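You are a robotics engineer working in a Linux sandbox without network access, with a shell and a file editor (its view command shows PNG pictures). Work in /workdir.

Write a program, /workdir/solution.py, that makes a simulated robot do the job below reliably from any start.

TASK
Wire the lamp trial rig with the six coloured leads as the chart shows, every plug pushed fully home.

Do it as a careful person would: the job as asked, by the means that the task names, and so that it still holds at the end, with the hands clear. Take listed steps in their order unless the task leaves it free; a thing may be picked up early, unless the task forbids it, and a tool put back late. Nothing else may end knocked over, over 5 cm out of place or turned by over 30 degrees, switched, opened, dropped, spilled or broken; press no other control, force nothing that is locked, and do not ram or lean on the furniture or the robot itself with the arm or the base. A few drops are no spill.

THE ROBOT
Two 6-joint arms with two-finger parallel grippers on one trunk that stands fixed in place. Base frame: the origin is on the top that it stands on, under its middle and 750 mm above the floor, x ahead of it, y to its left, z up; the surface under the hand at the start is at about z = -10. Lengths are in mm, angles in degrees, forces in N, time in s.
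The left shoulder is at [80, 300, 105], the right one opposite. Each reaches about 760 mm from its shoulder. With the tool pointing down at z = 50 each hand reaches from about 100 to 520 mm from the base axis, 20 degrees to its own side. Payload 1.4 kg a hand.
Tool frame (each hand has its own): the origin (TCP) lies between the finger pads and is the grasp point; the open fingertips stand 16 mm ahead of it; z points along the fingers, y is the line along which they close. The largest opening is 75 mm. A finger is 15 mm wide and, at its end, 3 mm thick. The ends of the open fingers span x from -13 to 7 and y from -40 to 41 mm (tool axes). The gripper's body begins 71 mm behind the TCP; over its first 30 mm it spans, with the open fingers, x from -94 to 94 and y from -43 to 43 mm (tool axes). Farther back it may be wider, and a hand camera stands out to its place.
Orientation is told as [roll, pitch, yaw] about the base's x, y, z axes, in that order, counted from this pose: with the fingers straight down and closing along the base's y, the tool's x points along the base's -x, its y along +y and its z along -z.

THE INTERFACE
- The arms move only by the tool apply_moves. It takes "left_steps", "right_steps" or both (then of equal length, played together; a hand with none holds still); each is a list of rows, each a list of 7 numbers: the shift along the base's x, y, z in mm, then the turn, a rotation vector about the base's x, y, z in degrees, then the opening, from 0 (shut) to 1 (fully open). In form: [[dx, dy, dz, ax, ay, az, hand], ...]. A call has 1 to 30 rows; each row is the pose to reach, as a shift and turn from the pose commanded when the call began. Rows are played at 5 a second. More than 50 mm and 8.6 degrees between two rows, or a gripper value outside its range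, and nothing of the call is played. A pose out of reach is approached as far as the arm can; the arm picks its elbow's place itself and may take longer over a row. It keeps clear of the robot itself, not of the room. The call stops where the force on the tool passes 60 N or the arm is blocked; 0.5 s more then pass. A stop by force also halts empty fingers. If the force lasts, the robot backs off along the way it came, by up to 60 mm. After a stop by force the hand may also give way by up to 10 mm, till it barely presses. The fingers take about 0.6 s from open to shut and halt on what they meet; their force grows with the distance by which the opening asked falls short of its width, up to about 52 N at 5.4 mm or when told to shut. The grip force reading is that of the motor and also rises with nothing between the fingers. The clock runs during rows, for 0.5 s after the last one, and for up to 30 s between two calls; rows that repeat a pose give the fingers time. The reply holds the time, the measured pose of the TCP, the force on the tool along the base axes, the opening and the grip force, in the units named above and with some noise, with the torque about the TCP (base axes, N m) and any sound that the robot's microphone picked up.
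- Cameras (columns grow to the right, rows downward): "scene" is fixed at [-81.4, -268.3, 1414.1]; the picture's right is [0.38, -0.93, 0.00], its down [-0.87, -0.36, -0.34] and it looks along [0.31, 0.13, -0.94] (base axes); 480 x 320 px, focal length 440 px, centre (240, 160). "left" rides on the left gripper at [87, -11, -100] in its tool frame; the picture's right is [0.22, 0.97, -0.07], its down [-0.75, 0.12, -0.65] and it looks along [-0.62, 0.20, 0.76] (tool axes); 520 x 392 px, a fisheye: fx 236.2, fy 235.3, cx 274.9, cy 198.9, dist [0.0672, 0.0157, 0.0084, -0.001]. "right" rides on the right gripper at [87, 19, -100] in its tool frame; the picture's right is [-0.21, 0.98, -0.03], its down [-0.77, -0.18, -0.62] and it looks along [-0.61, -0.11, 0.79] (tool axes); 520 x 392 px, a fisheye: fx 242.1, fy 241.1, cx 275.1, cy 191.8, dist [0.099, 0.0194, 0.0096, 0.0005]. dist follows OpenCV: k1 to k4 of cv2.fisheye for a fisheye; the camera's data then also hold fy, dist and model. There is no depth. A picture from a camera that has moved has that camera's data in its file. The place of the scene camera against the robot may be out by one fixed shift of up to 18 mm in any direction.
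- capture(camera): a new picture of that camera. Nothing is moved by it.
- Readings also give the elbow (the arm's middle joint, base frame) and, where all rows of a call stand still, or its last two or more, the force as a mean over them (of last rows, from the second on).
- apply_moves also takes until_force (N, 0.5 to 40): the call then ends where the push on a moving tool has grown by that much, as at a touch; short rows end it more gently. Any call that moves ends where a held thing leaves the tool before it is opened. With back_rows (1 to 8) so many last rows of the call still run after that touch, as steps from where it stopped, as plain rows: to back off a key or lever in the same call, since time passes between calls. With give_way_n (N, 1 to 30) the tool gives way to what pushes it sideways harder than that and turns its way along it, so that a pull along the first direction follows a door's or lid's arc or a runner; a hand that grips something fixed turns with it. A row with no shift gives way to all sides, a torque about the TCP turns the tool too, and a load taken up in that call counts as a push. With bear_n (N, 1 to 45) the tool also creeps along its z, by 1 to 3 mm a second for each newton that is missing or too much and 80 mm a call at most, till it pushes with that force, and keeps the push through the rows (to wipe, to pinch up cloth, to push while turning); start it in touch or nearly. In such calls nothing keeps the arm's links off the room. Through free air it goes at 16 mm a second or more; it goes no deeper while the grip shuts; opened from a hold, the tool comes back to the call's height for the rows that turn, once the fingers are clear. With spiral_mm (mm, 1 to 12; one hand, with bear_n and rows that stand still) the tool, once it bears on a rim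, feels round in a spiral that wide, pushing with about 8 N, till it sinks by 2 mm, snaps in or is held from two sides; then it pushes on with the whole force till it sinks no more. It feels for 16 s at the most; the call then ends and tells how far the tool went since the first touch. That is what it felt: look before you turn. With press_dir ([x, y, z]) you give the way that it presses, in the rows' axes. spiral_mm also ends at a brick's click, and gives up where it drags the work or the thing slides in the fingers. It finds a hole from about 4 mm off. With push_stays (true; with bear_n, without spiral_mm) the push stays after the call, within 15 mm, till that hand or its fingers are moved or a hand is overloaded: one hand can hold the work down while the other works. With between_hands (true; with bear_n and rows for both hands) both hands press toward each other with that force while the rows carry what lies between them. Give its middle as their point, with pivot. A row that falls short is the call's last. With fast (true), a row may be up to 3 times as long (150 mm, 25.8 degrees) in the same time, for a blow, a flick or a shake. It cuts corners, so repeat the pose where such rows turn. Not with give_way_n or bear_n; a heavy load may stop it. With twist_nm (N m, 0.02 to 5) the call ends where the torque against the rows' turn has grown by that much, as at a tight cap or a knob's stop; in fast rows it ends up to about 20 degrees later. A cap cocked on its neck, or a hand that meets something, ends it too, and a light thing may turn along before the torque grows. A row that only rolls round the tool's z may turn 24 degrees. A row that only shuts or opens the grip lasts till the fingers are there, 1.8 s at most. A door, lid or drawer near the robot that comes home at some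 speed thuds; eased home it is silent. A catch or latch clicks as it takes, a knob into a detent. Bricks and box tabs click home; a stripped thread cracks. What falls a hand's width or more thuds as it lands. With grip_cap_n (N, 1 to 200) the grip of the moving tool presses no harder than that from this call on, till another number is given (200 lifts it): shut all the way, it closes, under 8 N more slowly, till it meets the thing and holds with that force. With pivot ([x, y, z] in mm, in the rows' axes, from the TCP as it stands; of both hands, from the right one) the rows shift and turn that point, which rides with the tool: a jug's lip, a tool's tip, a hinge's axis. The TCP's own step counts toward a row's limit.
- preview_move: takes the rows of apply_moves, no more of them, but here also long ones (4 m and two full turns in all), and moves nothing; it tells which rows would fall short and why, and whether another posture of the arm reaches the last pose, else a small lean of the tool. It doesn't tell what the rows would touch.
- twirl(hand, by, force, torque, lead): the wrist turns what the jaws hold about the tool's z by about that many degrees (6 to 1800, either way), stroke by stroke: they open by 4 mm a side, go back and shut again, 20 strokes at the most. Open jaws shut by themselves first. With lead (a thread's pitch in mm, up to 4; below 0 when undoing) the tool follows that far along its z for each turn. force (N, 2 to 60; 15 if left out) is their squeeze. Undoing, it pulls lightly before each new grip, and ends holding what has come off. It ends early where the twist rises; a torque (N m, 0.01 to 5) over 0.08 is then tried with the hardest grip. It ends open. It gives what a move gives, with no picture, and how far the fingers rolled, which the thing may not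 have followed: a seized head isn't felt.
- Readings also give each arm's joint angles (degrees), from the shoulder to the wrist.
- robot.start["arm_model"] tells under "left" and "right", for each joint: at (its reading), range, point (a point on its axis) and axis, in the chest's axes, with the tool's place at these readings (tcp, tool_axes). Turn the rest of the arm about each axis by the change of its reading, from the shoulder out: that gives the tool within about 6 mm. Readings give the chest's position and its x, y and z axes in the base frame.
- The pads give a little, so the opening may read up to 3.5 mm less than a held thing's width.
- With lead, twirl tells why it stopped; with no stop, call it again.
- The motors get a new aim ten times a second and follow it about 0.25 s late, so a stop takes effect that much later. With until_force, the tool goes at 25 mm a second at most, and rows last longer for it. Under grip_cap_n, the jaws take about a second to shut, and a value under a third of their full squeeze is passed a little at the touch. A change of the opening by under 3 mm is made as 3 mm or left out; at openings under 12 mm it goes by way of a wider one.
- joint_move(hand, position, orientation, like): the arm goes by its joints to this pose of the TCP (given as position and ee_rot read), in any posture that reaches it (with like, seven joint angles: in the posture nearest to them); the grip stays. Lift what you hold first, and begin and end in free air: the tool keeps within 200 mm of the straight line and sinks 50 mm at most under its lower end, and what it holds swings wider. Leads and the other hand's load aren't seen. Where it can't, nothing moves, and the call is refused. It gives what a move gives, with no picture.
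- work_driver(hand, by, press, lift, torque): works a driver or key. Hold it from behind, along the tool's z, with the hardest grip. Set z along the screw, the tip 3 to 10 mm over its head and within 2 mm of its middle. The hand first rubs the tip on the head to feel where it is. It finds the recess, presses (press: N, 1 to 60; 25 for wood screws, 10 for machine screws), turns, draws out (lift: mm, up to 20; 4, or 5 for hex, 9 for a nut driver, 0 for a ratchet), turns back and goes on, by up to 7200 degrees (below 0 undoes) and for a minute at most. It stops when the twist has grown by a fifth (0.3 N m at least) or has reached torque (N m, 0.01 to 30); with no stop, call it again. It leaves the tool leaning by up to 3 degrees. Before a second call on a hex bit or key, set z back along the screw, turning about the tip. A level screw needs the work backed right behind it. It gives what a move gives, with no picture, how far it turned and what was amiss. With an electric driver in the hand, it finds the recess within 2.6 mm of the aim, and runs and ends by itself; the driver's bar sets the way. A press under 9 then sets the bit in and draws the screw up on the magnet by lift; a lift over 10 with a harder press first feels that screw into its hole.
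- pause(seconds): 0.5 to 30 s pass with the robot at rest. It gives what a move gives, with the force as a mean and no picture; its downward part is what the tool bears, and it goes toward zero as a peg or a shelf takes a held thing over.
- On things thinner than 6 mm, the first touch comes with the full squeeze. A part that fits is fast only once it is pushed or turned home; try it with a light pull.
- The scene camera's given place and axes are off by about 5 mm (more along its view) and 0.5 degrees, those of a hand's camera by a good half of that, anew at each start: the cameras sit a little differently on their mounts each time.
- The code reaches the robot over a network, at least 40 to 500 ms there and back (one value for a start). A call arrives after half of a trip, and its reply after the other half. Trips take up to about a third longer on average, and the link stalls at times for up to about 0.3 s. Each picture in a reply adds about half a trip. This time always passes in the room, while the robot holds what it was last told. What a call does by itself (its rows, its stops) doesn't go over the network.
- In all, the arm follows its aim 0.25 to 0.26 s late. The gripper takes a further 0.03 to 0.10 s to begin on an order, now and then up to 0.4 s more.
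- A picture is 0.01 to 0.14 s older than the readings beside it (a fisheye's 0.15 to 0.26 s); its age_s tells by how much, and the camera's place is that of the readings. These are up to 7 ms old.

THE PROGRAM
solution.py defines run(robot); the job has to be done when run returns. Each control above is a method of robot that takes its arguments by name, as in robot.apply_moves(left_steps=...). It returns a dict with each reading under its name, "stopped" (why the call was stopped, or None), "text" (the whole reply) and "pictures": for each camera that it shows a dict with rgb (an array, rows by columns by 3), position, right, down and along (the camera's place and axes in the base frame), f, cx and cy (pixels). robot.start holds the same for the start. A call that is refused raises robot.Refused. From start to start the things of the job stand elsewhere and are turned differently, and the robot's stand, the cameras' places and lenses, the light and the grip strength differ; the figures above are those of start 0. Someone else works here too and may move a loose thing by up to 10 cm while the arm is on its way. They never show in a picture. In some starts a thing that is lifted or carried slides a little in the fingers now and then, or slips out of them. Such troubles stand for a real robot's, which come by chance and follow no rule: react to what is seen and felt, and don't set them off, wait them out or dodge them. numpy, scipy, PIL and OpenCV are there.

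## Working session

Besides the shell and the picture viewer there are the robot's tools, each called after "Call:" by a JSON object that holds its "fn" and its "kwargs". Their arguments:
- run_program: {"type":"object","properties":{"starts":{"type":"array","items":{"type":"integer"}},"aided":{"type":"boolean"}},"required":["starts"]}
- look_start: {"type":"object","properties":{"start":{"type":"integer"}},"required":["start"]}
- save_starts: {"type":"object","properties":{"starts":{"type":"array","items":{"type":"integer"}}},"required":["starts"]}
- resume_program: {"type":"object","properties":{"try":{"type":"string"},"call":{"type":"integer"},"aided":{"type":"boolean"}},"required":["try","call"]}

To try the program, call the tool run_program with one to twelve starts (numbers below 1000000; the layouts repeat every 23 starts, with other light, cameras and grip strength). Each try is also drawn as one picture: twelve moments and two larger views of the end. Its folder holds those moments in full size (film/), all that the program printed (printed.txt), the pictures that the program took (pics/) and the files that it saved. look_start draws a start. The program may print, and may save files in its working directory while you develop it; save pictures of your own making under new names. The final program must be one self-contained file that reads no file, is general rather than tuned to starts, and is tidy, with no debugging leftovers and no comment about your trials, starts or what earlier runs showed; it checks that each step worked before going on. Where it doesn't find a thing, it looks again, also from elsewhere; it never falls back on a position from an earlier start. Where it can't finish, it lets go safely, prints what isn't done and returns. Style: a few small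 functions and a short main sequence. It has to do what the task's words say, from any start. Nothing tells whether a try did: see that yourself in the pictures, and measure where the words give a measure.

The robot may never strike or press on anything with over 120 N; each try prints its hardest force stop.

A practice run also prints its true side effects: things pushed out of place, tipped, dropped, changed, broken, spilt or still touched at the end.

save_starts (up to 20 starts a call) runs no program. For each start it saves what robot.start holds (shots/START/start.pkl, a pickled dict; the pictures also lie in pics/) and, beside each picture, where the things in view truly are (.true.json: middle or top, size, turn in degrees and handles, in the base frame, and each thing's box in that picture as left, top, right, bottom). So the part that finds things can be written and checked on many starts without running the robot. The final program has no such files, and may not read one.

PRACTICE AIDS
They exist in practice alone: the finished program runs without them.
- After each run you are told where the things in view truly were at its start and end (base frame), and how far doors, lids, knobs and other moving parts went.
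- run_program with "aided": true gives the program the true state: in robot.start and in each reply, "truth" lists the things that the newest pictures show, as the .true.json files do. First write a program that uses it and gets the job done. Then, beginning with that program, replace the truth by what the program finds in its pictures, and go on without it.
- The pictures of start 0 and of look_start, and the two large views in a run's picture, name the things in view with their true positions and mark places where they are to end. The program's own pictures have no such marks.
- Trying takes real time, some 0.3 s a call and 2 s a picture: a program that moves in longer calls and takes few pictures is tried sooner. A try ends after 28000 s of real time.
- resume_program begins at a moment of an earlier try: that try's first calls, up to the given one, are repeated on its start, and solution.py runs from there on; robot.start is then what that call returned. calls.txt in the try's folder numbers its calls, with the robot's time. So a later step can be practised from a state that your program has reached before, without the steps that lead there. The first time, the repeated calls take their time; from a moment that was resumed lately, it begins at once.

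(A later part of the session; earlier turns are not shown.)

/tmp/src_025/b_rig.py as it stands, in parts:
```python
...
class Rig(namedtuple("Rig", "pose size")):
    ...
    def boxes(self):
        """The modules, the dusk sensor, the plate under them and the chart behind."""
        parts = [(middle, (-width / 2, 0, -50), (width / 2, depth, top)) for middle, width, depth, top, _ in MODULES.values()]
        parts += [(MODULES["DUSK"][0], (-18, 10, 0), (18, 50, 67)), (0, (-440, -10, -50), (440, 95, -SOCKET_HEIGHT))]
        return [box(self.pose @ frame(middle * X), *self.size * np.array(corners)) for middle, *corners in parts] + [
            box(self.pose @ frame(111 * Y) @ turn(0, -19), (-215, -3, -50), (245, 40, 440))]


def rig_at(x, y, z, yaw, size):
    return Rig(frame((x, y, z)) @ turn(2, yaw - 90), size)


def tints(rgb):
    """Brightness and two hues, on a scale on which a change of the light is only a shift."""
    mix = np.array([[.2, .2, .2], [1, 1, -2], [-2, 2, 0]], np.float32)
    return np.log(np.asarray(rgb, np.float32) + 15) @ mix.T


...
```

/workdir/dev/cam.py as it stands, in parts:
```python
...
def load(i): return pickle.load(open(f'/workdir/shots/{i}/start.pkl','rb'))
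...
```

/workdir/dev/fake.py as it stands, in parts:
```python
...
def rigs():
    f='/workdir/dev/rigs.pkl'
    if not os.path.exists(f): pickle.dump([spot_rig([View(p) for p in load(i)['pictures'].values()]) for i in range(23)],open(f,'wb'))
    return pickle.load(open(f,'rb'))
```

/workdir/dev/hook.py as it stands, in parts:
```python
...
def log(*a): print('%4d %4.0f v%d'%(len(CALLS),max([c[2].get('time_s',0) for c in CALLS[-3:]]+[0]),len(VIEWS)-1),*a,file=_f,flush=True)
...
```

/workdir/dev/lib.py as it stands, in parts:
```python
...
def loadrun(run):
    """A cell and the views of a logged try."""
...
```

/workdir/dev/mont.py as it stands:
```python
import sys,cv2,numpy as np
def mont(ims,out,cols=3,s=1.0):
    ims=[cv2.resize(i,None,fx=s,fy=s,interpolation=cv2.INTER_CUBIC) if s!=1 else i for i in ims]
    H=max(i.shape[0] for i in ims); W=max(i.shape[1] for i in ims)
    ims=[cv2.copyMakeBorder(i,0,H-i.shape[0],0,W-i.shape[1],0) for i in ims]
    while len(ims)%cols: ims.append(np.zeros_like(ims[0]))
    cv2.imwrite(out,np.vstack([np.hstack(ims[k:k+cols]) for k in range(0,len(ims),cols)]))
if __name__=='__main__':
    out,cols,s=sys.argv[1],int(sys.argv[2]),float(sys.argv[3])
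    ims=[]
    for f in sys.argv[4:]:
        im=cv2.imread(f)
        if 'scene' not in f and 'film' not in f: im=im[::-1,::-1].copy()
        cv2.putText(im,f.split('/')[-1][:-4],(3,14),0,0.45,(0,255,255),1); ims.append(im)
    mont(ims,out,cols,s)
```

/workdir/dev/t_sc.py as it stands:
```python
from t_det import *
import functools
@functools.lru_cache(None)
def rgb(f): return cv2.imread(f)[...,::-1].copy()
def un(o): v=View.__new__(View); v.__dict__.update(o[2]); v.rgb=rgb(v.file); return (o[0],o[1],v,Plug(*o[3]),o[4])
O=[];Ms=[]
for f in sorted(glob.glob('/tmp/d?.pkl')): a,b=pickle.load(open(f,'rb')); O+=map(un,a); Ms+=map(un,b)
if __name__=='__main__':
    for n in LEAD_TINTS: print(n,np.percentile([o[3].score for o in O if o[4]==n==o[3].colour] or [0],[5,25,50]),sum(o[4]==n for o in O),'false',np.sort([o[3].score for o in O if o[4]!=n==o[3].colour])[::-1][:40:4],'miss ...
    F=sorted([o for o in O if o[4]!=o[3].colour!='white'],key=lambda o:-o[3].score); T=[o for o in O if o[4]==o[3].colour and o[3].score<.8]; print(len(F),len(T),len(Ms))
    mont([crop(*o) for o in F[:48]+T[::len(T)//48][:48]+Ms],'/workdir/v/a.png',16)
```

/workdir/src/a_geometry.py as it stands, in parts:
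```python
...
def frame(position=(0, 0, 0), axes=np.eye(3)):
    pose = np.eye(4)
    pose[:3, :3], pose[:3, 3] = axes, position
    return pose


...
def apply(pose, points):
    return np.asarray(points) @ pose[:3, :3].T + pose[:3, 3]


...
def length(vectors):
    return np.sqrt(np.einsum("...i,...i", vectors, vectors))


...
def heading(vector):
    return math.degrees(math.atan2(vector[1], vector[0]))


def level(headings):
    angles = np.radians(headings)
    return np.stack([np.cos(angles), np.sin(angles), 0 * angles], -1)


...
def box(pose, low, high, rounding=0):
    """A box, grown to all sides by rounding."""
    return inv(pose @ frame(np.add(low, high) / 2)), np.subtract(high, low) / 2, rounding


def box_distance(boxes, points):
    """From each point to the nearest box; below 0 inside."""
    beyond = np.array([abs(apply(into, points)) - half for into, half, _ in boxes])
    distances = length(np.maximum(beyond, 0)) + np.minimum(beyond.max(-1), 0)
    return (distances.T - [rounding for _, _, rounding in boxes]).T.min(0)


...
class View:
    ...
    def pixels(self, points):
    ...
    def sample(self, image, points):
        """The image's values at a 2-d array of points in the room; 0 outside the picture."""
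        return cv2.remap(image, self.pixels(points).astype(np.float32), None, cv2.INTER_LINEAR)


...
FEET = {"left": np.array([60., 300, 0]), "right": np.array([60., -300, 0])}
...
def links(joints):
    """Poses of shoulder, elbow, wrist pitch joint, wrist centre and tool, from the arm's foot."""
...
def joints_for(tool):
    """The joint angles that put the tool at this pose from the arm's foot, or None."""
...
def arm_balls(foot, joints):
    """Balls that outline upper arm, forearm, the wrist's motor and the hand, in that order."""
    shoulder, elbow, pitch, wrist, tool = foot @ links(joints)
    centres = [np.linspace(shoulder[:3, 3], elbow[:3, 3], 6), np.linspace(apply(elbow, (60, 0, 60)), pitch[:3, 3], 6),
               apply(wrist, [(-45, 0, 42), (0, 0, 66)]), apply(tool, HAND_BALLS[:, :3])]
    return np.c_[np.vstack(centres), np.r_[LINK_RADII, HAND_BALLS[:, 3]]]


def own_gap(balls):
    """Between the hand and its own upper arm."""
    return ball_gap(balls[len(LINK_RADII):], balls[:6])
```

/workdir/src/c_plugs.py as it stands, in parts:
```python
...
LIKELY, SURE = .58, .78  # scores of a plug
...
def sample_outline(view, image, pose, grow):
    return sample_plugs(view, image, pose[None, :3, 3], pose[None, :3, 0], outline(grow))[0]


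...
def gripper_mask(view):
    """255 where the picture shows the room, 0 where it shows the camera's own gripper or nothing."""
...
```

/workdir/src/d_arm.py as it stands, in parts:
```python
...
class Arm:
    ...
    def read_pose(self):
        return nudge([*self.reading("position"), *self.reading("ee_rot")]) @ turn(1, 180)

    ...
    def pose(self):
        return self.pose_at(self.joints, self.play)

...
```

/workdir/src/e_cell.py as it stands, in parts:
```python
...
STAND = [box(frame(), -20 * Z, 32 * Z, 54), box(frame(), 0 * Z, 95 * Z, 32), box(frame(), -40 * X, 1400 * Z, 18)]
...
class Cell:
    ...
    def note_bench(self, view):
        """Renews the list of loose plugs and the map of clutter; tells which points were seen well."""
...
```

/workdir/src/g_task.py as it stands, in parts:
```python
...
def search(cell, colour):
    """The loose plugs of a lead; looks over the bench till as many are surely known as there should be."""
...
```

```bash
cd /workdir && python3 dev/sm.py 026_start70 | cut -c1-400 | head -150; ls runs/026_start70 runs/026_start70/film
```

```text
80 v23 yel~~~ (286,-642|-85) 0.95 r(t36) WARM IN h24:.97 w12.2ttpp IN
110 v27 yel.~~~ move(200,-307|100) 0.96 r(t-0)F (258,-427|32) h29:.97 w12.2 lay
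159 v29 yel.~~~ (236,-388|47) 0.95 r(t40,l-40) DRIVER 2 h31:.94 w12.2^x6 <OOR>!right arm stopped: out of reach lay
195 v32 yel.~~~ (225,-373|44) 0.96 r(t36,l40)R12 DRIVER 2 h34:.94 w12.2^^t held(-0.5,-3.7,-11)tpppp IN
240 v37 whi~~~ (194,-595|-89) 0.96 r(t36) AMBER IN h38:.92 w12.2tttpp IN
269 v41 whi... drag(230,-444|75) r(t-0)F (212,-592|75) lay
299 v44 whi...~~~ (228,-435|53) 0.82 r(t40,l40) DRIVER 3 !white plug is not where it was seen
322 v48 whi.. drag(190,-484|45) r(t0) (166,-563|45) lay
351 v50 whi.~~~ move(204,-508|51) 0.89 r(t20) (246,-575|-2) h52:.98 w12.2 lay
392 v52 whi.~~~ (235,-533|21) 0.97 r(t40,l40) DRIVER 3 h54:.95 w12.2tttppp IN
424 v57 red (237,125|84) 0.99 r(t36) DRIVER 1 !red plug is not where it was seen
430 v58 red.. (102,-614|-50) 0.99 r(t36) COOL IN h61:.98 w12.2ttpp IN
466 v64 red.. !no red plug can be found and reached
477 v65 red.x19 !no red plug can be found and reached
540 v77 red.x7 !no red plug can be found and reached
556 v80 red.x20 !no red plug can be found and reached
621 v93 red.x7 !no red plug can be found and reached
637 v96 bro (240,123|83) 0.99 r(t40) SUPPLY OUT h97:.95 w12.2ttppp|ttpp IN
664 v101 bro.x8 (231,-110|-88) 0.98 l(t36) SURGE IN h110:.95 w12.2tttpp IN
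722 v113 pur (101,174|100) 1.00 r(t36) DUSK OUT <OOR>!right arm stopped: out of reach
731 v113 pur.. (103,170|100) 0.99 r(t36) DUSK OUT h116:.96 w12.2tttpp IN
764 v119 pur.. drag(158,-192|120) l(t-20)F (204,-121|120) <OOR> !left arm stopped: out of reach
793 v121 pur... drag(158,-190|120) l(t-20)F (196,-110|120) <OOR> !left arm stopped: out of reach
821 v123 pur... drag(162,-222|75) l(t-35)F (189,-146|75) lay
858 v125 pur.. move(161,-212|-79) 0.99 l(t35) (230,-195|-21) h127:.97 w12.2 <OOR> !left arm stopped: out of reach lay
892 v127 pur.~ move(158,-214|-80) 0.99 r(t20)F (233,-188|-16) h129:.99 w12.2 lay
926 v129 pur.~ (211,-222|-52) 0.98 r(t36) DRIVER DIM h131:.98 w12.2ttpp IN
952 v134 bla.x6^.x16 (76,112|125) 0.91 r(t36) SURGE OUT h151:.90 w12.2ttpp IN
1045 v154 bla.x18^ <OOR>.. move(88,-177|64) 0.68 l(t-35)F (178,-24|45) !black plug is not where it was seen
1125 v169 bla.x21~ drag(118,-92|75) l(t-0)F (178,-37|75) !no free way for left arm
1209 v185 bla.x21~ drag(110,-102|75) l(t-0)F (161,-47|75) lay Traceback (most recent call last): end ['DRIVER 1', 'DRIVER IN'] real 3050
runs/026_start70:
calls.txt
dev.txt
film
film.png
log.pkl
pics
printed.txt
solution.py

runs/026_start70/film:
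00_0s.png
01_44s.png
02_103s.png
03_182s.png
04_256s.png
05_398s.png
06_548s.png
07_850s.png
08_996s.png
09_1164s.png
10_1434s.png
11_1655s.png
```

View /workdir/runs/026_start70/film.png

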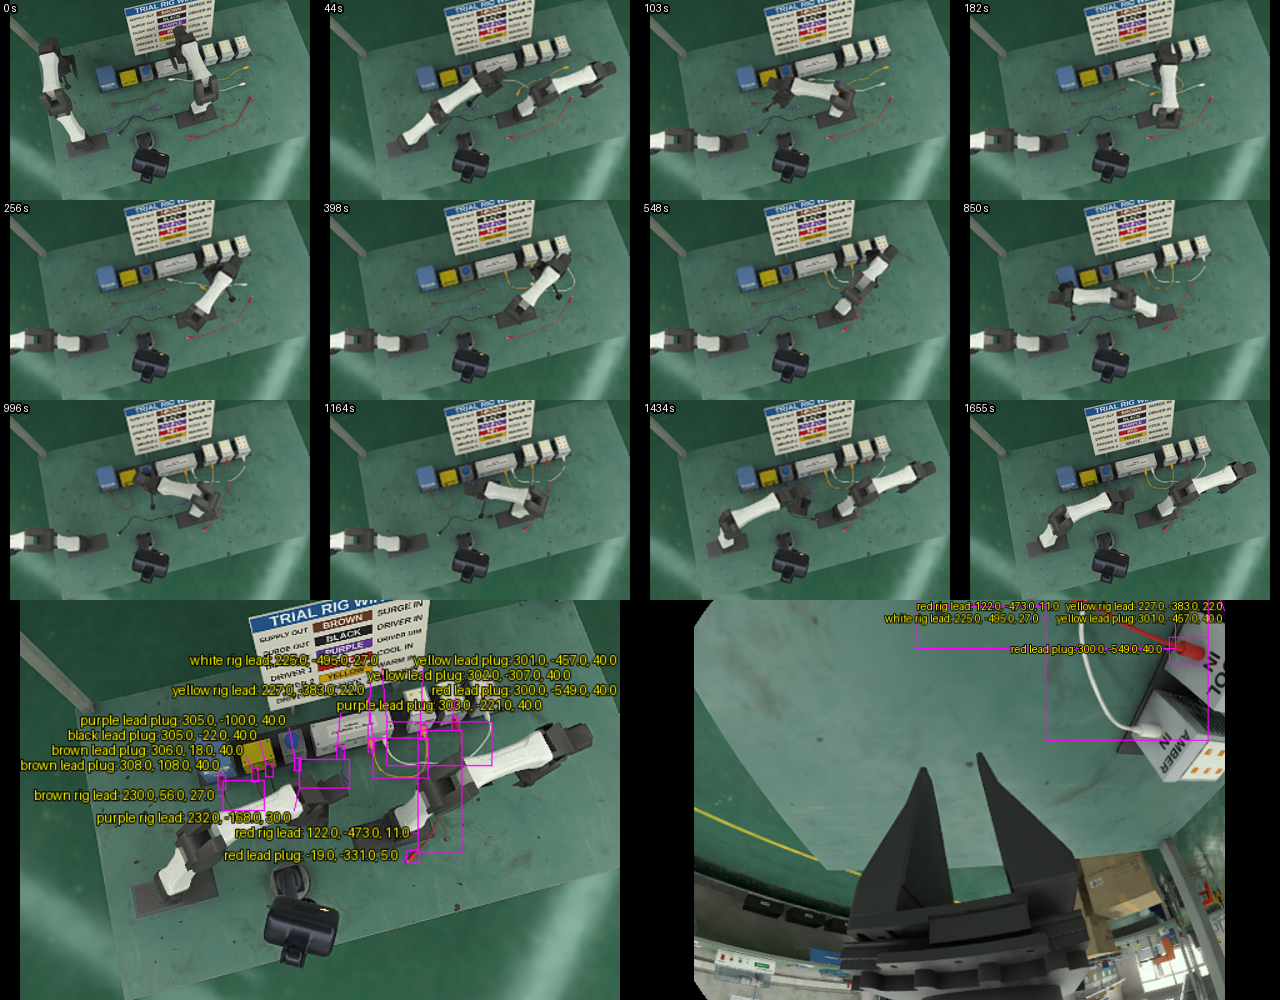

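```bash
cd /workdir && grep -n "out of reach" runs/026_start70/dev.txt | cut -c1-330; grep -m3 -n "outside" runs/026_start89/dev.txt | cut -c1-400; grep -n "outside" runs/025_start66/dev.txt | cut -c1-400
```

```text
64: 189  239 v32 EXTRA {'right hand out of reach, approached as far as the arm can': "row 19 (row 19: the arm would meet the robot's body; short by 16.0 mm and 6.0 degrees)"} None
65: 189  239 v32 TROUBLE the right arm stopped: out of reach
328: 731  960 v113 EXTRA {'right hand out of reach, approached as far as the arm can': "row 18 (row 18: the arm would meet the robot's body; short by 11.0 mm and 5.0 degrees)"} None
329: 731  960 v113 TROUBLE the right arm stopped: out of reach
352: 793 1032 v121 EXTRA {'left hand out of reach, approached as far as the arm can': "row 4 (row 4: the arm would meet the robot's body; short by 7.0 mm and 1.0 degrees)"} None
353: 793 1032 v121 TROUBLE the left arm stopped: out of reach
361: 821 1052 v123 EXTRA {'left hand out of reach, approached as far as the arm can': "row 2 (row 2: the arm would meet the robot's body; short by 3.0 mm and 0.0 degrees)"} None
362: 821 1052 v123 TROUBLE the left arm stopped: out of reach
377: 886 1103 v127 EXTRA {'left hand out of reach, approached as far as the arm can': "row 4 (row 4: the arm would meet the robot's body; short by 11.0 mm and 0.0 degrees)"} None
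378: 886 1103 v127 TROUBLE the left arm stopped: out of reach
460:1101 1406 v166 EXTRA {'right hand out of reach, approached as far as the arm can': "row 14 (row 14: the arm would meet the robot's body; short by 9.0 mm and 3.0 degrees)"} None
1:  39   54 v10 EXTRA {'stopped in row 29 (left hand)': 'the arm was blocked (forearm on something outside); the commanded pose is now the measured one', 'the left forearm leant on something, up to 31 N': ''} stopped in row 29 (left hand): the arm was blocked (forearm on something outside); the commanded pose is now the measured one
2:  41   56 v10 EXTRA {'stopped in row 4 (left hand)': 'the arm was blocked (forearm on something outside); the commanded pose is now the measured one', 'the left forearm leant on something, up to 80 N': ''} stopped in row 4 (left hand): the arm was blocked (forearm on something outside); the commanded pose is now the measured one
3:  43   57 v10 EXTRA {'stopped in row 4 (left hand)': 'the arm was blocked (forearm on something outside); the commanded pose is now the measured one', 'the left forearm leant on something, up to 69 N': ''} stopped in row 4 (left hand): the arm was blocked (forearm on something outside); the commanded pose is now the measured one
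1:   3   15 v-1 EXTRA {'stopped in row 10 (left hand)': 'the arm was blocked (forearm on something outside); the commanded pose is now the measured one', 'the left forearm leant on something, up to 60 N': '', 'hardest press of base, trunk or arm so far': '55 N'} stopped in row 10 (left hand): the arm was blocked (forearm on something outside); the commanded pose is now the measured one
2:   4   17 v-1 EXTRA {'stopped in row 5 (left hand)': 'the arm was blocked (forearm on something outside); the commanded pose is now the measured one', 'the left forearm leant on something, up to 67 N': '', 'hardest press of base, trunk or arm so far': '67 N'} stopped in row 5 (left hand): the arm was blocked (forearm on something outside); the commanded pose is now the measured one
```

```bash
cd /workdir && cat dev/t_reach.py; cat dev/t_self.py; python3 -c "
import pickle
R=pickle.load(open('dev/rigs.pkl','rb')); print(type(R)); print(R if not isinstance(R,dict) else list(R.items())[:3])"
```

```text
exec(open('/workdir/dev/lib.py').read())
c,V,C=loadrun('016_start3'); c.rig=rig_at(900,0,c.rig.pose[2,3],0,1)
for a in c.arms: a.errors*=0
xs=np.arange(-150,720,25); ys=np.arange(-850,1,25); ims=[]
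for grips in (MOVING_GRIPS,[grip_pose(t,flip=f,lean=l) for t in (0,25,-25,48,-48) for f in (0,180) for l in (0,25,-25)]):
    M=np.array([[np.mean([any(taking_posture(c,Grasp(a,g),frame((x,y,c.rig.bench()+6.5))@turn(2,h)) is not None for a in c.arms[::-1] if length(FEET[a.name][:2]-(x,y))<720 for g in grips) for h in (0,45,90,135)]) for y in ys] for x in xs])
    im=cv2.cvtColor(cv2.resize((M*255).astype(np.uint8),None,fx=12,fy=12,interpolation=0),cv2.COLOR_GRAY2BGR)
    for x in range(0,700,100):
        for y in range(-800,1,100): cv2.circle(im,(int((y+850)/25*12+6),int((x+150)/25*12+6)),2,(0,0,255),-1)
    ims.append(im[::-1,::-1].copy())
mont(ims,'v/b.png',2)
import sys; sys.path.insert(0,'dev')
from lib import *
import re
rows=[]
for run in sys.argv[1:]:
    D=pickle.load(open(f'runs/{run}/log.pkl','rb')); C=D['calls']
    for e in D['events']:
        if e[0]=='may_take':
            name,aim,j=e[3]; b=arm_balls(frame(FEET[name]),j); t=C[e[1]-1][2]['text']
            G=cdist(b[12:,:3],b[:6,:3])-b[12:,3:]-b[:6,3]; i,k=np.unravel_index(G.argmin(),G.shape)
            st=(box_distance(STAND,b[3:,:3])-b[3:,3])
            ft=(box_distance(STAND[-2:],b[12:,:3])-b[12:,3])
            rows.append((G.min(),i,k,ft.min(),ft.argmin(),st.min(),e[4],'another' in t,run,e[1],j))
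rows.sort(key=lambda r:min(r[0],r[3])); seen=set()
for r in rows:
    key=tuple(np.round(r[-1]))
    if key in seen: continue
    seen.add(key)
    if min(r[0],r[3])<32 or not r[6]: print('%.0f h%d u%d foot %.0f h%d stand %.0f'%r[:6],'ok ' if r[6] else 'NO ','A'*r[7],r[8][4:],r[9],r[10].round().astype(int))
<class 'list'>
[array([427., -71.,  35.,   7.,   1.]), array([ 319., -277.,   35.,   -4.,    1.]), array([ 416., -233.,   35.,   -3.,    1.]), array([424., -75.,  35.,   1.,   1.]), array([ 412., -139.,   35.,    0.,    1.]), array([ 409., -165.,   35.,   -1.,    1.]), array([ 450., -169.,   35.,   38.,    1.]), array([416., -71.,  35.,  -6.,   1.]), array([ 401., -191.,   35.,    0.,    1.]), array([ 386., -191.,   35.,   -2.,    1.]), array([ 424., -195.,   35.,   -5.,    1.]), array([ 416., -173.,   35.,    4.,    1.]), array([454., -23.,  35.,   4.,   1.]), array([ 390., -206.,   35.,   -3.,    1.]), array([ 416., -142.,   35.,    1.,    1.]), array([450., -90.,  35.,   5.,   1.]), array([420., -56.,  35.,   5.,   1.]), array([435., -41.,  35.,  -3.,   1.]), array([424.,  34.,  35.,   8.,   1.]), array([ 427., -187.,   35.,    5.,    1.]), array([424., -98.,  35.,  44.,   1.]), array([ 413., -214.,   35.,   -4.,    1.]), array([405.,  98.,  35.,   1.,   1.])]
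```

```bash
cd /workdir && cat > /tmp/t1.py <<'E'
exec(open('/workdir/dev/lib.py').read())
R=pickle.load(open('/workdir/dev/rigs.pkl','rb'))
for k,r in enumerate(R):
    g=rig_at(*r); o=[]
    posts=[box(g.pose@frame((u,322,0)),(-42,-42,-50),(42,42,1500)) for u in(-708,732)]
    for n,f in FEET.items():
        p=apply(g.pose,((-708 if n=='left' else 732),322,0))-f
        o.append('%s post d%.0f b%.0f'%(n,length(p[:2]),heading(p)))
        s=np.sign(f[1])
        for P in ([80,10,88,77,0,0],[80,-25,125,65,0,0],[40,-25,125,65,0,0]):
            gaps=[]
            for yaw in np.linspace(0,P[0],17):
                b=arm_balls(frame(f),np.array([yaw*s,*P[1:]]))[3:]
                gaps.append(((box_distance(posts,b[:,:3])-b[:,3]).min(),(box_distance(g.boxes(),b[:,:3])-b[:,3]).min()))
            gaps=np.array(gaps); o.append('[%.0f %.0f | %.0f]'%(gaps[:,0].min(),gaps[:,1].min(),gaps[-1].min()))
    print(k,*o)
for P in ([80,10,88,77,0,0],[80,-25,125,65,0,0]):
    b=arm_balls(frame(),np.array([0,*P[1:]])); print(links(np.array([0,*P[1:]]))[-1][:3,3],(length(b[:,:2])+b[:,3]).max(),(b[:,2]-b[:,3]).min())
E
python3 /tmp/t1.py
```

```text
0 left post d706 b32 [219 29 | 306] [365 105 | 277] [365 105 | 152] right post d901 b-31 [411 107 | 360] [557 179 | 353] [557 179 | 228]
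1 left post d639 b10 [158 144 | 343] [304 151 | 310] [304 151 | 277] right post d901 b-54 [411 29 | 176] [557 73 | 190] [568 73 | 98]
2 left post d732 b12 [250 117 | 395] [396 172 | 379] [396 172 | 300] right post d934 b-47 [444 75 | 263] [590 151 | 280] [592 151 | 175]
3 left post d754 b27 [267 60 | 343] [413 132 | 314] [413 131 | 186] right post d860 b-36 [370 87 | 317] [516 161 | 310] [516 161 | 194]
4 left post d726 b22 [241 56 | 345] [387 128 | 328] [387 128 | 216] right post d883 b-40 [393 75 | 287] [539 151 | 290] [539 151 | 180]
5 left post d723 b19 [239 65 | 354] [385 133 | 339] [385 133 | 236] right post d892 b-42 [403 72 | 276] [548 148 | 282] [548 148 | 174]
6 left post d354 b54 [-65 116 | 53] [19 67 | 78] [31 67 | 31] right post d1122 b-13 [632 146 | 412] [725 205 | 367] [772 205 | 318]
7 left post d808 b22 [320 88 | 381] [466 160 | 354] [466 160 | 224] right post d802 b-42 [313 62 | 269] [459 138 | 257] [459 138 | 154]
8 left post d698 b18 [214 72 | 348] [360 128 | 334] [360 128 | 245] right post d910 b-43 [420 68 | 271] [566 144 | 280] [566 144 | 172]
9 left post d703 b17 [219 72 | 348] [365 128 | 334] [365 128 | 245] right post d888 b-46 [398 59 | 245] [544 131 | 256] [545 131 | 153]
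10 left post d768 b14 [285 106 | 402] [431 175 | 390] [431 175 | 288] right post d901 b-46 [410 76 | 259] [556 152 | 275] [558 152 | 172]
11 left post d678 b22 [194 54 | 331] [340 114 | 315] [340 114 | 224] right post d931 b-39 [441 84 | 313] [587 159 | 316] [587 158 | 197]
12 left post d780 b31 [292 69 | 336] [438 142 | 308] [438 142 | 178] right post d879 b-29 [390 122 | 381] [536 195 | 365] [536 194 | 238]
13 left post d713 b15 [230 88 | 363] [376 141 | 350] [375 141 | 263] right post d896 b-47 [406 59 | 240] [552 133 | 254] [554 133 | 154]
14 left post d719 b22 [234 54 | 343] [380 126 | 325] [380 126 | 215] right post d894 b-39 [404 80 | 297] [550 155 | 300] [550 155 | 187]
15 left post d734 b28 [249 58 | 341] [395 129 | 318] [395 129 | 191] right post d917 b-32 [428 118 | 364] [573 190 | 361] [573 190 | 236]
16 left post d725 b31 [238 35 | 312] [384 110 | 278] [384 110 | 152] right post d874 b-32 [384 96 | 345] [530 170 | 336] [530 170 | 213]
17 left post d812 b25 [325 88 | 370] [471 160 | 343] [471 160 | 210] right post d820 b-37 [331 81 | 314] [477 156 | 297] [477 156 | 181]
18 left post d756 b39 [268 33 | 264] [414 108 | 244] [414 108 | 124] right post d858 b-24 [369 118 | 404] [515 190 | 372] [515 190 | 246]
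19 left post d673 b21 [190 67 | 338] [336 121 | 324] [336 121 | 237] right post d954 b-38 [464 93 | 328] [610 167 | 331] [610 166 | 209]
20 left post d351 b73 [-57 25 | -39] [9 40 | 27] [104 40 | 104] right post d1109 b-5 [619 170 | 429] [750 229 | 376] [764 229 | 353]
21 left post d743 b13 [260 107 | 392] [406 167 | 380] [406 167 | 288] right post d913 b-47 [423 71 | 254] [568 147 | 271] [571 147 | 169]
22 left post d831 b38 [342 61 | 268] [487 135 | 268] [487 135 | 150] right post d755 b-26 [268 75 | 354] [414 151 | 329] [414 151 | 209]
[293.92   0.   147.09] 431.00755684074016 65.0
[179.82   0.   117.31] 285.0292829211272 65.0
```

```bash
cd /workdir && cat runs/02[3-5]*/dev.txt runs/026_start70/dev.txt runs/01[5-9]*/dev.txt | grep -o "stopped in row [0-9]* ([a-z]* hand): .*" | sed 's/[0-9.]\+/N/g; s/left\|right/S/g' | cut -c1-200 | sort | uniq -c; cat > /tmp/t2.py <<'E'
exec(open('/workdir/dev/lib.py').read())
c,V,C=loadrun('026_start70')
for i in (188,730,792,820,885,1100):
    n,k,r=C[i]; a=c.arms['right_steps' in k]; rows=np.array(k[a.name+'_steps']); 
    pr=[j for j in range(i) if C[j][0] in('apply_moves','joint_move')][-1]
    a.reply=C[pr][2]; j0=joints_for(frame(-FEET[a.name])@a.read_pose()); a.reply=r; j1=joints_for(frame(-FEET[a.name])@a.read_pose())
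    T=links(j0)[-1]; J=[joints_for(frame(T[:3,3]+w[:3],Rotation.from_rotvec(w[3:6],degrees=True).as_matrix()@T[:3,:3])) for w in rows]
    print(i,a.name,len(rows),[C[j][0][:4] for j in range(i-4,i)],C[i-1][2]['text'][:100] if C[i-1][0][0]=='p' else '', re.search(r'row \d+ \(.*',r['text'])[0]); print(' from',j0,'to',j1,'goal',J[-1])
    o=[]
    for j in [j1]+J:
        b=arm_balls(frame(FEET[a.name]),j); o.append('%.0f/%.0f/%.0f'%(own_gap(b),(box_distance(STAND[:3],b[3:,:3])-b[3:,3]).min(),(box_distance(STAND[3:],b[12:,:3])-b[12:,3]).min()))
    print('  ',*o)
E
python3 /tmp/t2.py
```

```text
      2 stopped in row N (S hand): the arm was blocked (forearm on something outside); the commanded pose is now the measured one
    105 stopped in row N (S hand): the arm was blocked (hand on something outside); the commanded pose is now the measured one
    129 stopped in row N (S hand): the arm was blocked; the commanded pose is now the measured one
      2 stopped in row N (S hand): the force on the tool passed its limit at N N (the readings are from after the stop); the commanded pose is now the measured one
      4 stopped in row N (S hand): the held thing S the tool; the commanded pose is now the measured one
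188 right 20 ['prev', 'prev', 'prev', 'prev'] right hand would fall short: row 19 (row 19: the arm would meet the robot's body; short by 11.0 mm a row 19 (row 19: the arm would meet the robot's body; short by 16.0 mm and 6.0 degrees)
 from [-54.4  -12.41 131.01  74.77  39.61 -97.61] to [ 34.93 -21.12 140.04  46.67 -39.72  11.43] goal [ 31.63 -26.08 150.57  33.41 -50.14  10.46]
   2/222/38 72/218/92 71/221/101 70/224/106 71/227/106 72/230/110 64/233/109 55/236/108 48/240/107 40/243/104 29/248/95 24/245/89 20/242/82 18/236/74 18/231/66 13/227/58 8/224/50 4/222/42 1/222/36 -0/226/30 1/229/24
730 right 30 ['prev', 'prev', 'appl', 'prev'] every row is in reach row 18 (row 18: the arm would meet the robot's body; short by 11.0 mm and 5.0 degrees)
 from [-80.23  10.47  87.82  76.61  -0.39  -0.13] to [ 47.09 -48.91 130.92  86.25 -14.87  46.31] goal [ 82.31  -1.93 107.35  47.82   4.2    9.11]
   7/192/46 88/294/201 80/287/195 72/270/187 65/251/180 58/232/172 52/216/164 47/205/149 44/203/130 39/209/113 35/222/99 33/204/86 31/193/75 24/186/66 16/184/57 11/186/51 12/188/50 11/192/49 11/183/51 16/169/55 29/156/69 32/142/79 35/127/90 38/111/93 43/95/98 50/78/105 60/62/114 73/48/126 90/42/141 110/28/159 133/32/181
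792 left 4 ['appl', 'prev', 'appl', 'appl']  row 4 (row 4: the arm would meet the robot's body; short by 7.0 mm and 1.0 degrees)
 from [-81.79  46.32  49.21  61.84   5.65 -17.95] to [-81.86  46.03  60.78  51.49   5.23 -18.04] goal [-81.91  46.02  62.8   50.26   5.69 -19.32]
   200/44/25 179/44/66 188/44/57 197/44/46 205/44/18
820 left 5 ['prev', 'prev', 'appl', 'appl']  row 2 (row 2: the arm would meet the robot's body; short by 3.0 mm and 0.0 degrees)
 from [-81.88  45.12  62.8   50.56   5.83 -18.36] to [-81.9   45.31  63.55  49.41   5.8  -18.34] goal [-81.92  45.56  65.69  47.26   4.31 -17.14]
   207/44/21 205/44/18 208/44/17 209/44/11 209/44/11 209/44/11
885 left 5 ['appl', 'appl', 'prev', 'appl']  row 4 (row 4: the arm would meet the robot's body; short by 11.0 mm and 0.0 degrees)
 from [-79.14  44.3   54.63  55.8   26.65 -48.9 ] to [-79.58  44.51  65.9   44.85  27.15 -50.22] goal [-79.97  45.17  68.48  41.33  26.7  -49.04]
   212/55/48 206/57/90 209/54/81 212/53/48 215/54/34 215/54/34
1100 right 27 ['capt', 'prev', 'prev', 'prev'] right hand would fall short: row 14, 15, 16, 17, 18, 19, 20, 21, 22, 23, 24 (row 14: the arm would m row 14 (row 14: the arm would meet the robot's body; short by 9.0 mm and 3.0 degrees)
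 from [75.57 33.4  78.63 80.99 34.42 80.37] to [-14.3  -32.88 145.51  71.37  14.96  56.81] goal [-100.35  -16.94  113.73   83.2    -3.03   26.06]
   19/193/48 174/32/153 175/30/175 176/38/198 172/53/184 157/72/164 135/93/142 109/112/120 88/130/102 69/145/88 54/158/79 40/169/72 29/180/59 20/190/48 10/197/37 4/179/32 3/163/36 2/150/37 4/140/42 10/135/49 22/135/58 35/143/70 35/156/85 38/174/103 43/192/123 43/192/123 43/192/123 43/192/123
```

```bash
cd /workdir && cat > /tmp/t3.py <<'E'
import pickle,re,collections,glob
K=collections.Counter(); ex={}
for run in ['026_start70','025_start47','025_start66','025_start46','025_start48']:
    D=pickle.load(open(f'runs/{run}/log.pkl','rb')); C=D['calls']
    for e in D['events']:
        if e[0]=='may_take':
            t=C[e[1]-1][2]['text']; k=(re.sub(r'left|right','S',re.sub(r'-?[\d.]+(, -?[\d.]+)*','N',t)),e[4]); K[k]+=1; ex[k]=t
for k,n in K.most_common(): print(n,k[1],ex[k][:420])
E
python3 /tmp/t3.py
```

```text
1313 True every row is in reach
171 False right hand would fall short: row 7, 9 (row 7: the arm would meet the robot's body; short by 37.0 mm and 12.0 degrees; no clear posture reaches the last pose from here; it does with the tool turned by [-15.0, -3.0, 0.0] degrees about the base axes)
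73 True left hand would fall short: row 8, 9 (row 8: the arm would meet the other arm; short by 19.0 mm and 3.0 degrees; no clear posture reaches the last pose from here; it does with the tool turned by [-20.0, -15.0, -17.0] degrees about the base axes)
57 False right hand would fall short: row 4, 5, 6, 7, 8, 9 (row 4: the arm would meet the robot's body; short by 16.0 mm and 20.0 degrees; another posture of the arm reaches the last pose)
36 True right hand would fall short: row 7, 8, 9 (row 7: the arm would meet the other arm; short by 47.0 mm and 5.0 degrees; no clear posture reaches the last pose from here)
17 True right hand would fall short: row 5, 6, 7, 8 (row 5: the arm would meet the robot's body; short by 16.0 mm and 10.0 degrees; another posture of the arm reaches the last pose)
8 True left hand would fall short: row 8, 9 (row 8: the arm would meet the other arm; short by 17.0 mm and 2.0 degrees; another posture of the arm reaches the last pose)
2 False left hand would fall short: row 10, 11, 12 (row 10: the arm would meet the robot's body; short by 7.0 mm and 0.0 degrees; no clear posture reaches the last pose from here)
```

```bash
cd /workdir && cat dev/t_col2.py dev/t_det.py; ls /tmp/*.pkl; cat runs/026_start70/printed.txt | tail -30 | cut -c1-250
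```

```text
from t_det import *
O=[];Ms=[]
for run in sys.argv[2:]: o,m=collect(run,2 if run=='023_start22' else 1); O+=o; Ms+=m
def plain(o): v=View.__new__(View); v.__dict__.update({k:o[2].__dict__[k] for k in('pose','focal','centre','fisheye','tool','opening','file')}); return (o[0],o[1],v.__dict__,tuple(o[3]),o[4])
pickle.dump(([plain(o) for o in O],[plain(o) for o in Ms]),open(sys.argv[1],'wb'))
"""Collects detections, labelled by the truth."""
from lib import *
import lib
def collect(run,every=1):
    c,V,C=loadrun(run); out=[]; miss=[]
    for i,v in enumerate(V):
        if v.tip is not None or i%every: continue
        c.plugs=[]; c.filled=v.filled; ws=c.note_bench(v); v.found=c.plugs; v.ws=ws
        v.T=[(t['name'].split()[0],np.array(t['centre'])) for t in C[v.call-1][2].get('truth',[]) if 'plug' in t['name']]
    W=[(i,v) for i,v in enumerate(V) if hasattr(v,'found')]
    pr=np.array([[*p.pose[:2,3],*t[:2]] for i,v in W for p in v.found for n,t in v.T if n==p.colour and p.score>.78 and length(t[:2]-p.pose[:2,3])<35])
    M=cv2.estimateAffinePartial2D(pr[:,2:].copy(),pr[:,:2].copy())[0]; z0=np.median([t[2] for i,v in W[:24] for n,t in v.T])
    for i,v in W:
        T=[(n,np.r_[M@[*t[:2],1],c.rig.bench()+6.5+t[2]-z0],t[2]-z0) for n,t in v.T]
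        for p in v.found:
            m=[(n,dz) for n,t,dz in T if length(t[:2]-p.pose[:2,3])<12+2*dz and dz<20]; out.append((run,i,v,p,m[0][0] if m else None))
        for n,t,dz in T:
            if dz<20 and on_map(v.ws,t) and not any(length(t[:2]-p.pose[:2,3])<12+2*dz for p in v.found): miss.append((run,i,v,Plug(n,frame(t),dz/100),'miss'))
    return out,miss
def crop(run,i,v,p,lab,n=110):
    x,y=v.pixels(p.pose[:3,3]); k=length((p.pose-v.pose)[:3,3])/120; M=np.array([[k,0,n/2-k*x],[0,k,n/2-k*y]]); im=cv2.warpAffine((255*(v.rgb[...,::-1]/255.)**.75).astype(np.uint8),M,(n,n),flags=cv2.INTER_CUBIC)
    for q in v.pixels(apply(p.pose,[(0,0,0),(21*(lab!='miss'),0,0)])): cv2.circle(im,tuple((M@[*q,1]).astype(int)),1,(0,0,255),-1)
    cv2.putText(im,'%s/%d %s %.2f'%(run.split('start')[1],i,p.colour[:2],p.score),(1,10),0,.36,(0,255,255)); return im
if __name__=='__main__':
    O=[];Ms=[]
    for run in sys.argv[1:]: o,m=collect(run); O+=o; Ms+=m
    for n in LEAD_TINTS: print(n,np.percentile([o[3].score for o in O if o[4]==n] or [0],[0,5,50]),sum(o[4]==n for o in O),'wrong',[o[3].colour for o in O if o[4]==n and o[3].colour!=n],'missed',sum(m[3].colour==n for m in Ms))
    F=sorted([o for o in O if o[4]!=o[3].colour],key=lambda o:-o[3].score); print(len(F),len(Ms))
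    mont([crop(*o) for o in F[:42]+Ms[::len(Ms)//42+1]],'/workdir/v/a.png',14)
/tmp/A.pkl
/tmp/cal1.pkl
/tmp/cal2.pkl
/tmp/d1.pkl
/tmp/d2.pkl
/tmp/push.pkl
yellow lead: the right arm stopped: out of reach
white lead: the white plug is not where it was seen
red lead: the red plug is not where it was seen
red lead: no red plug can be found and reached
red lead: no red plug can be found and reached
red lead: no red plug can be found and reached
red lead: no red plug can be found and reached
red lead: no red plug can be found and reached
purple lead: the right arm stopped: out of reach
purple lead: the left arm stopped: out of reach
purple lead: the left arm stopped: out of reach
purple lead: the left arm stopped: out of reach
black lead: the black plug is not where it was seen
black lead: no free way for the left arm
CRASH RuntimeError('dev time limit')
```

```bash
cd /workdir && cat dev/t_sc2.py; cat > dev/t_br.py <<'E'
"""Contrasts of all sure detections of some tries."""
exec(open('/workdir/dev/lib.py').read())
O=[]
for run in sys.argv[2:]:
    c,V,C=loadrun(run)
    for i,v in enumerate(V):
        if v.tip is not None or (i>70 and 'hover' not in v.why and i%4): continue
        c.plugs=[]; c.filled=v.filled; ws=c.note_bench(v); im=tints(v.rgb)
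        for p in c.plugs:
            if p.score>SURE:
                col,sh=(np.median(sample_outline(v,im,p.pose,g),0) for g in(-4,2.5))
                ring=p.pose[:3,3]+level(np.arange(0,360,10))[None]*np.array([25,32,40])[:,None,None]; m=v.sample(gripper_mask(v),ring)>250
                O.append((run,i,'hover' in v.why,p.colour,p.score,p.pose[:3,3],length((p.pose-v.pose)[:3,3]),v.pixels(p.pose[:3,3]),col,np.median(v.sample(im,ring)[m],0)))
pickle.dump(O,open(sys.argv[1],'wb'))
E
(python3 dev/t_br.py /tmp/b1.pkl 026_start70 025_start46 025_start48 024_start12 &  python3 dev/t_br.py /tmp/b2.pkl 025_start51 025_start53 025_start66 025_start47 023_start15; wait)
```

```text
from t_sc import *
S=[o for o in O if o[3].colour!='white']; y=np.array([o[4]==o[3].colour for o in S]); blk=np.array([o[3].colour=='black' for o in S])
parts=[outline(-1.2),outline(-4),outline(1.2),outline(3.5),np.outer([-18,-22,-26,-30,-34],X),np.outer([20,25,29,33],X)]
D=[]
for o in S:
    v,p=o[2:4]; im=tints(v.rgb); D.append([sample_plugs(v,im,p.pose[None,:3,3],p.pose[None,:3,0],q)[0] for q in parts]+[np.median(sample_outline(v,im,p.pose,g),0) for g in(-4,2.5)])
D=[np.array(d) for d in zip(*D)]; col,gr=D[-2][:,None],D[-1][:,None]
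def rep(n,s):
    f=np.sort(s[~y&blk])[::-1]; fo=np.sort(s[~y&~blk])[::-1]
    print('%-22s'%n,'black true',np.percentile(s[y&blk],[5,25,50]),'false',f[[0,3,10,30]],'above f3 %.2f'%np.mean(s[y&blk]>f[3]),'| other true',np.percentile(s[y&~blk],[2,5,25]),'false',fo[[9,12,20]])
for wb in (1,.6):
 for cap in (9,.8,.6):
  W=np.array([wb,1,1])
  L=[1/(1+((length((d-col)*W)+.02)/(np.minimum(length((d-gr)*W),cap*length((col-gr)*W))+.02))**4) for d in D[:6]]
  base=sum(w*l.mean(1) for w,l in zip((.6,.4,-.6,-.4,.3,-.3),L))/1.3
  sides=np.stack([L[3][:,11::2].mean(1),L[3][:,12::2].mean(1)],1)
  rep(f'{wb} {cap}',base); rep(f'{wb} {cap} maxside',base-.2*sides.max(1))
```

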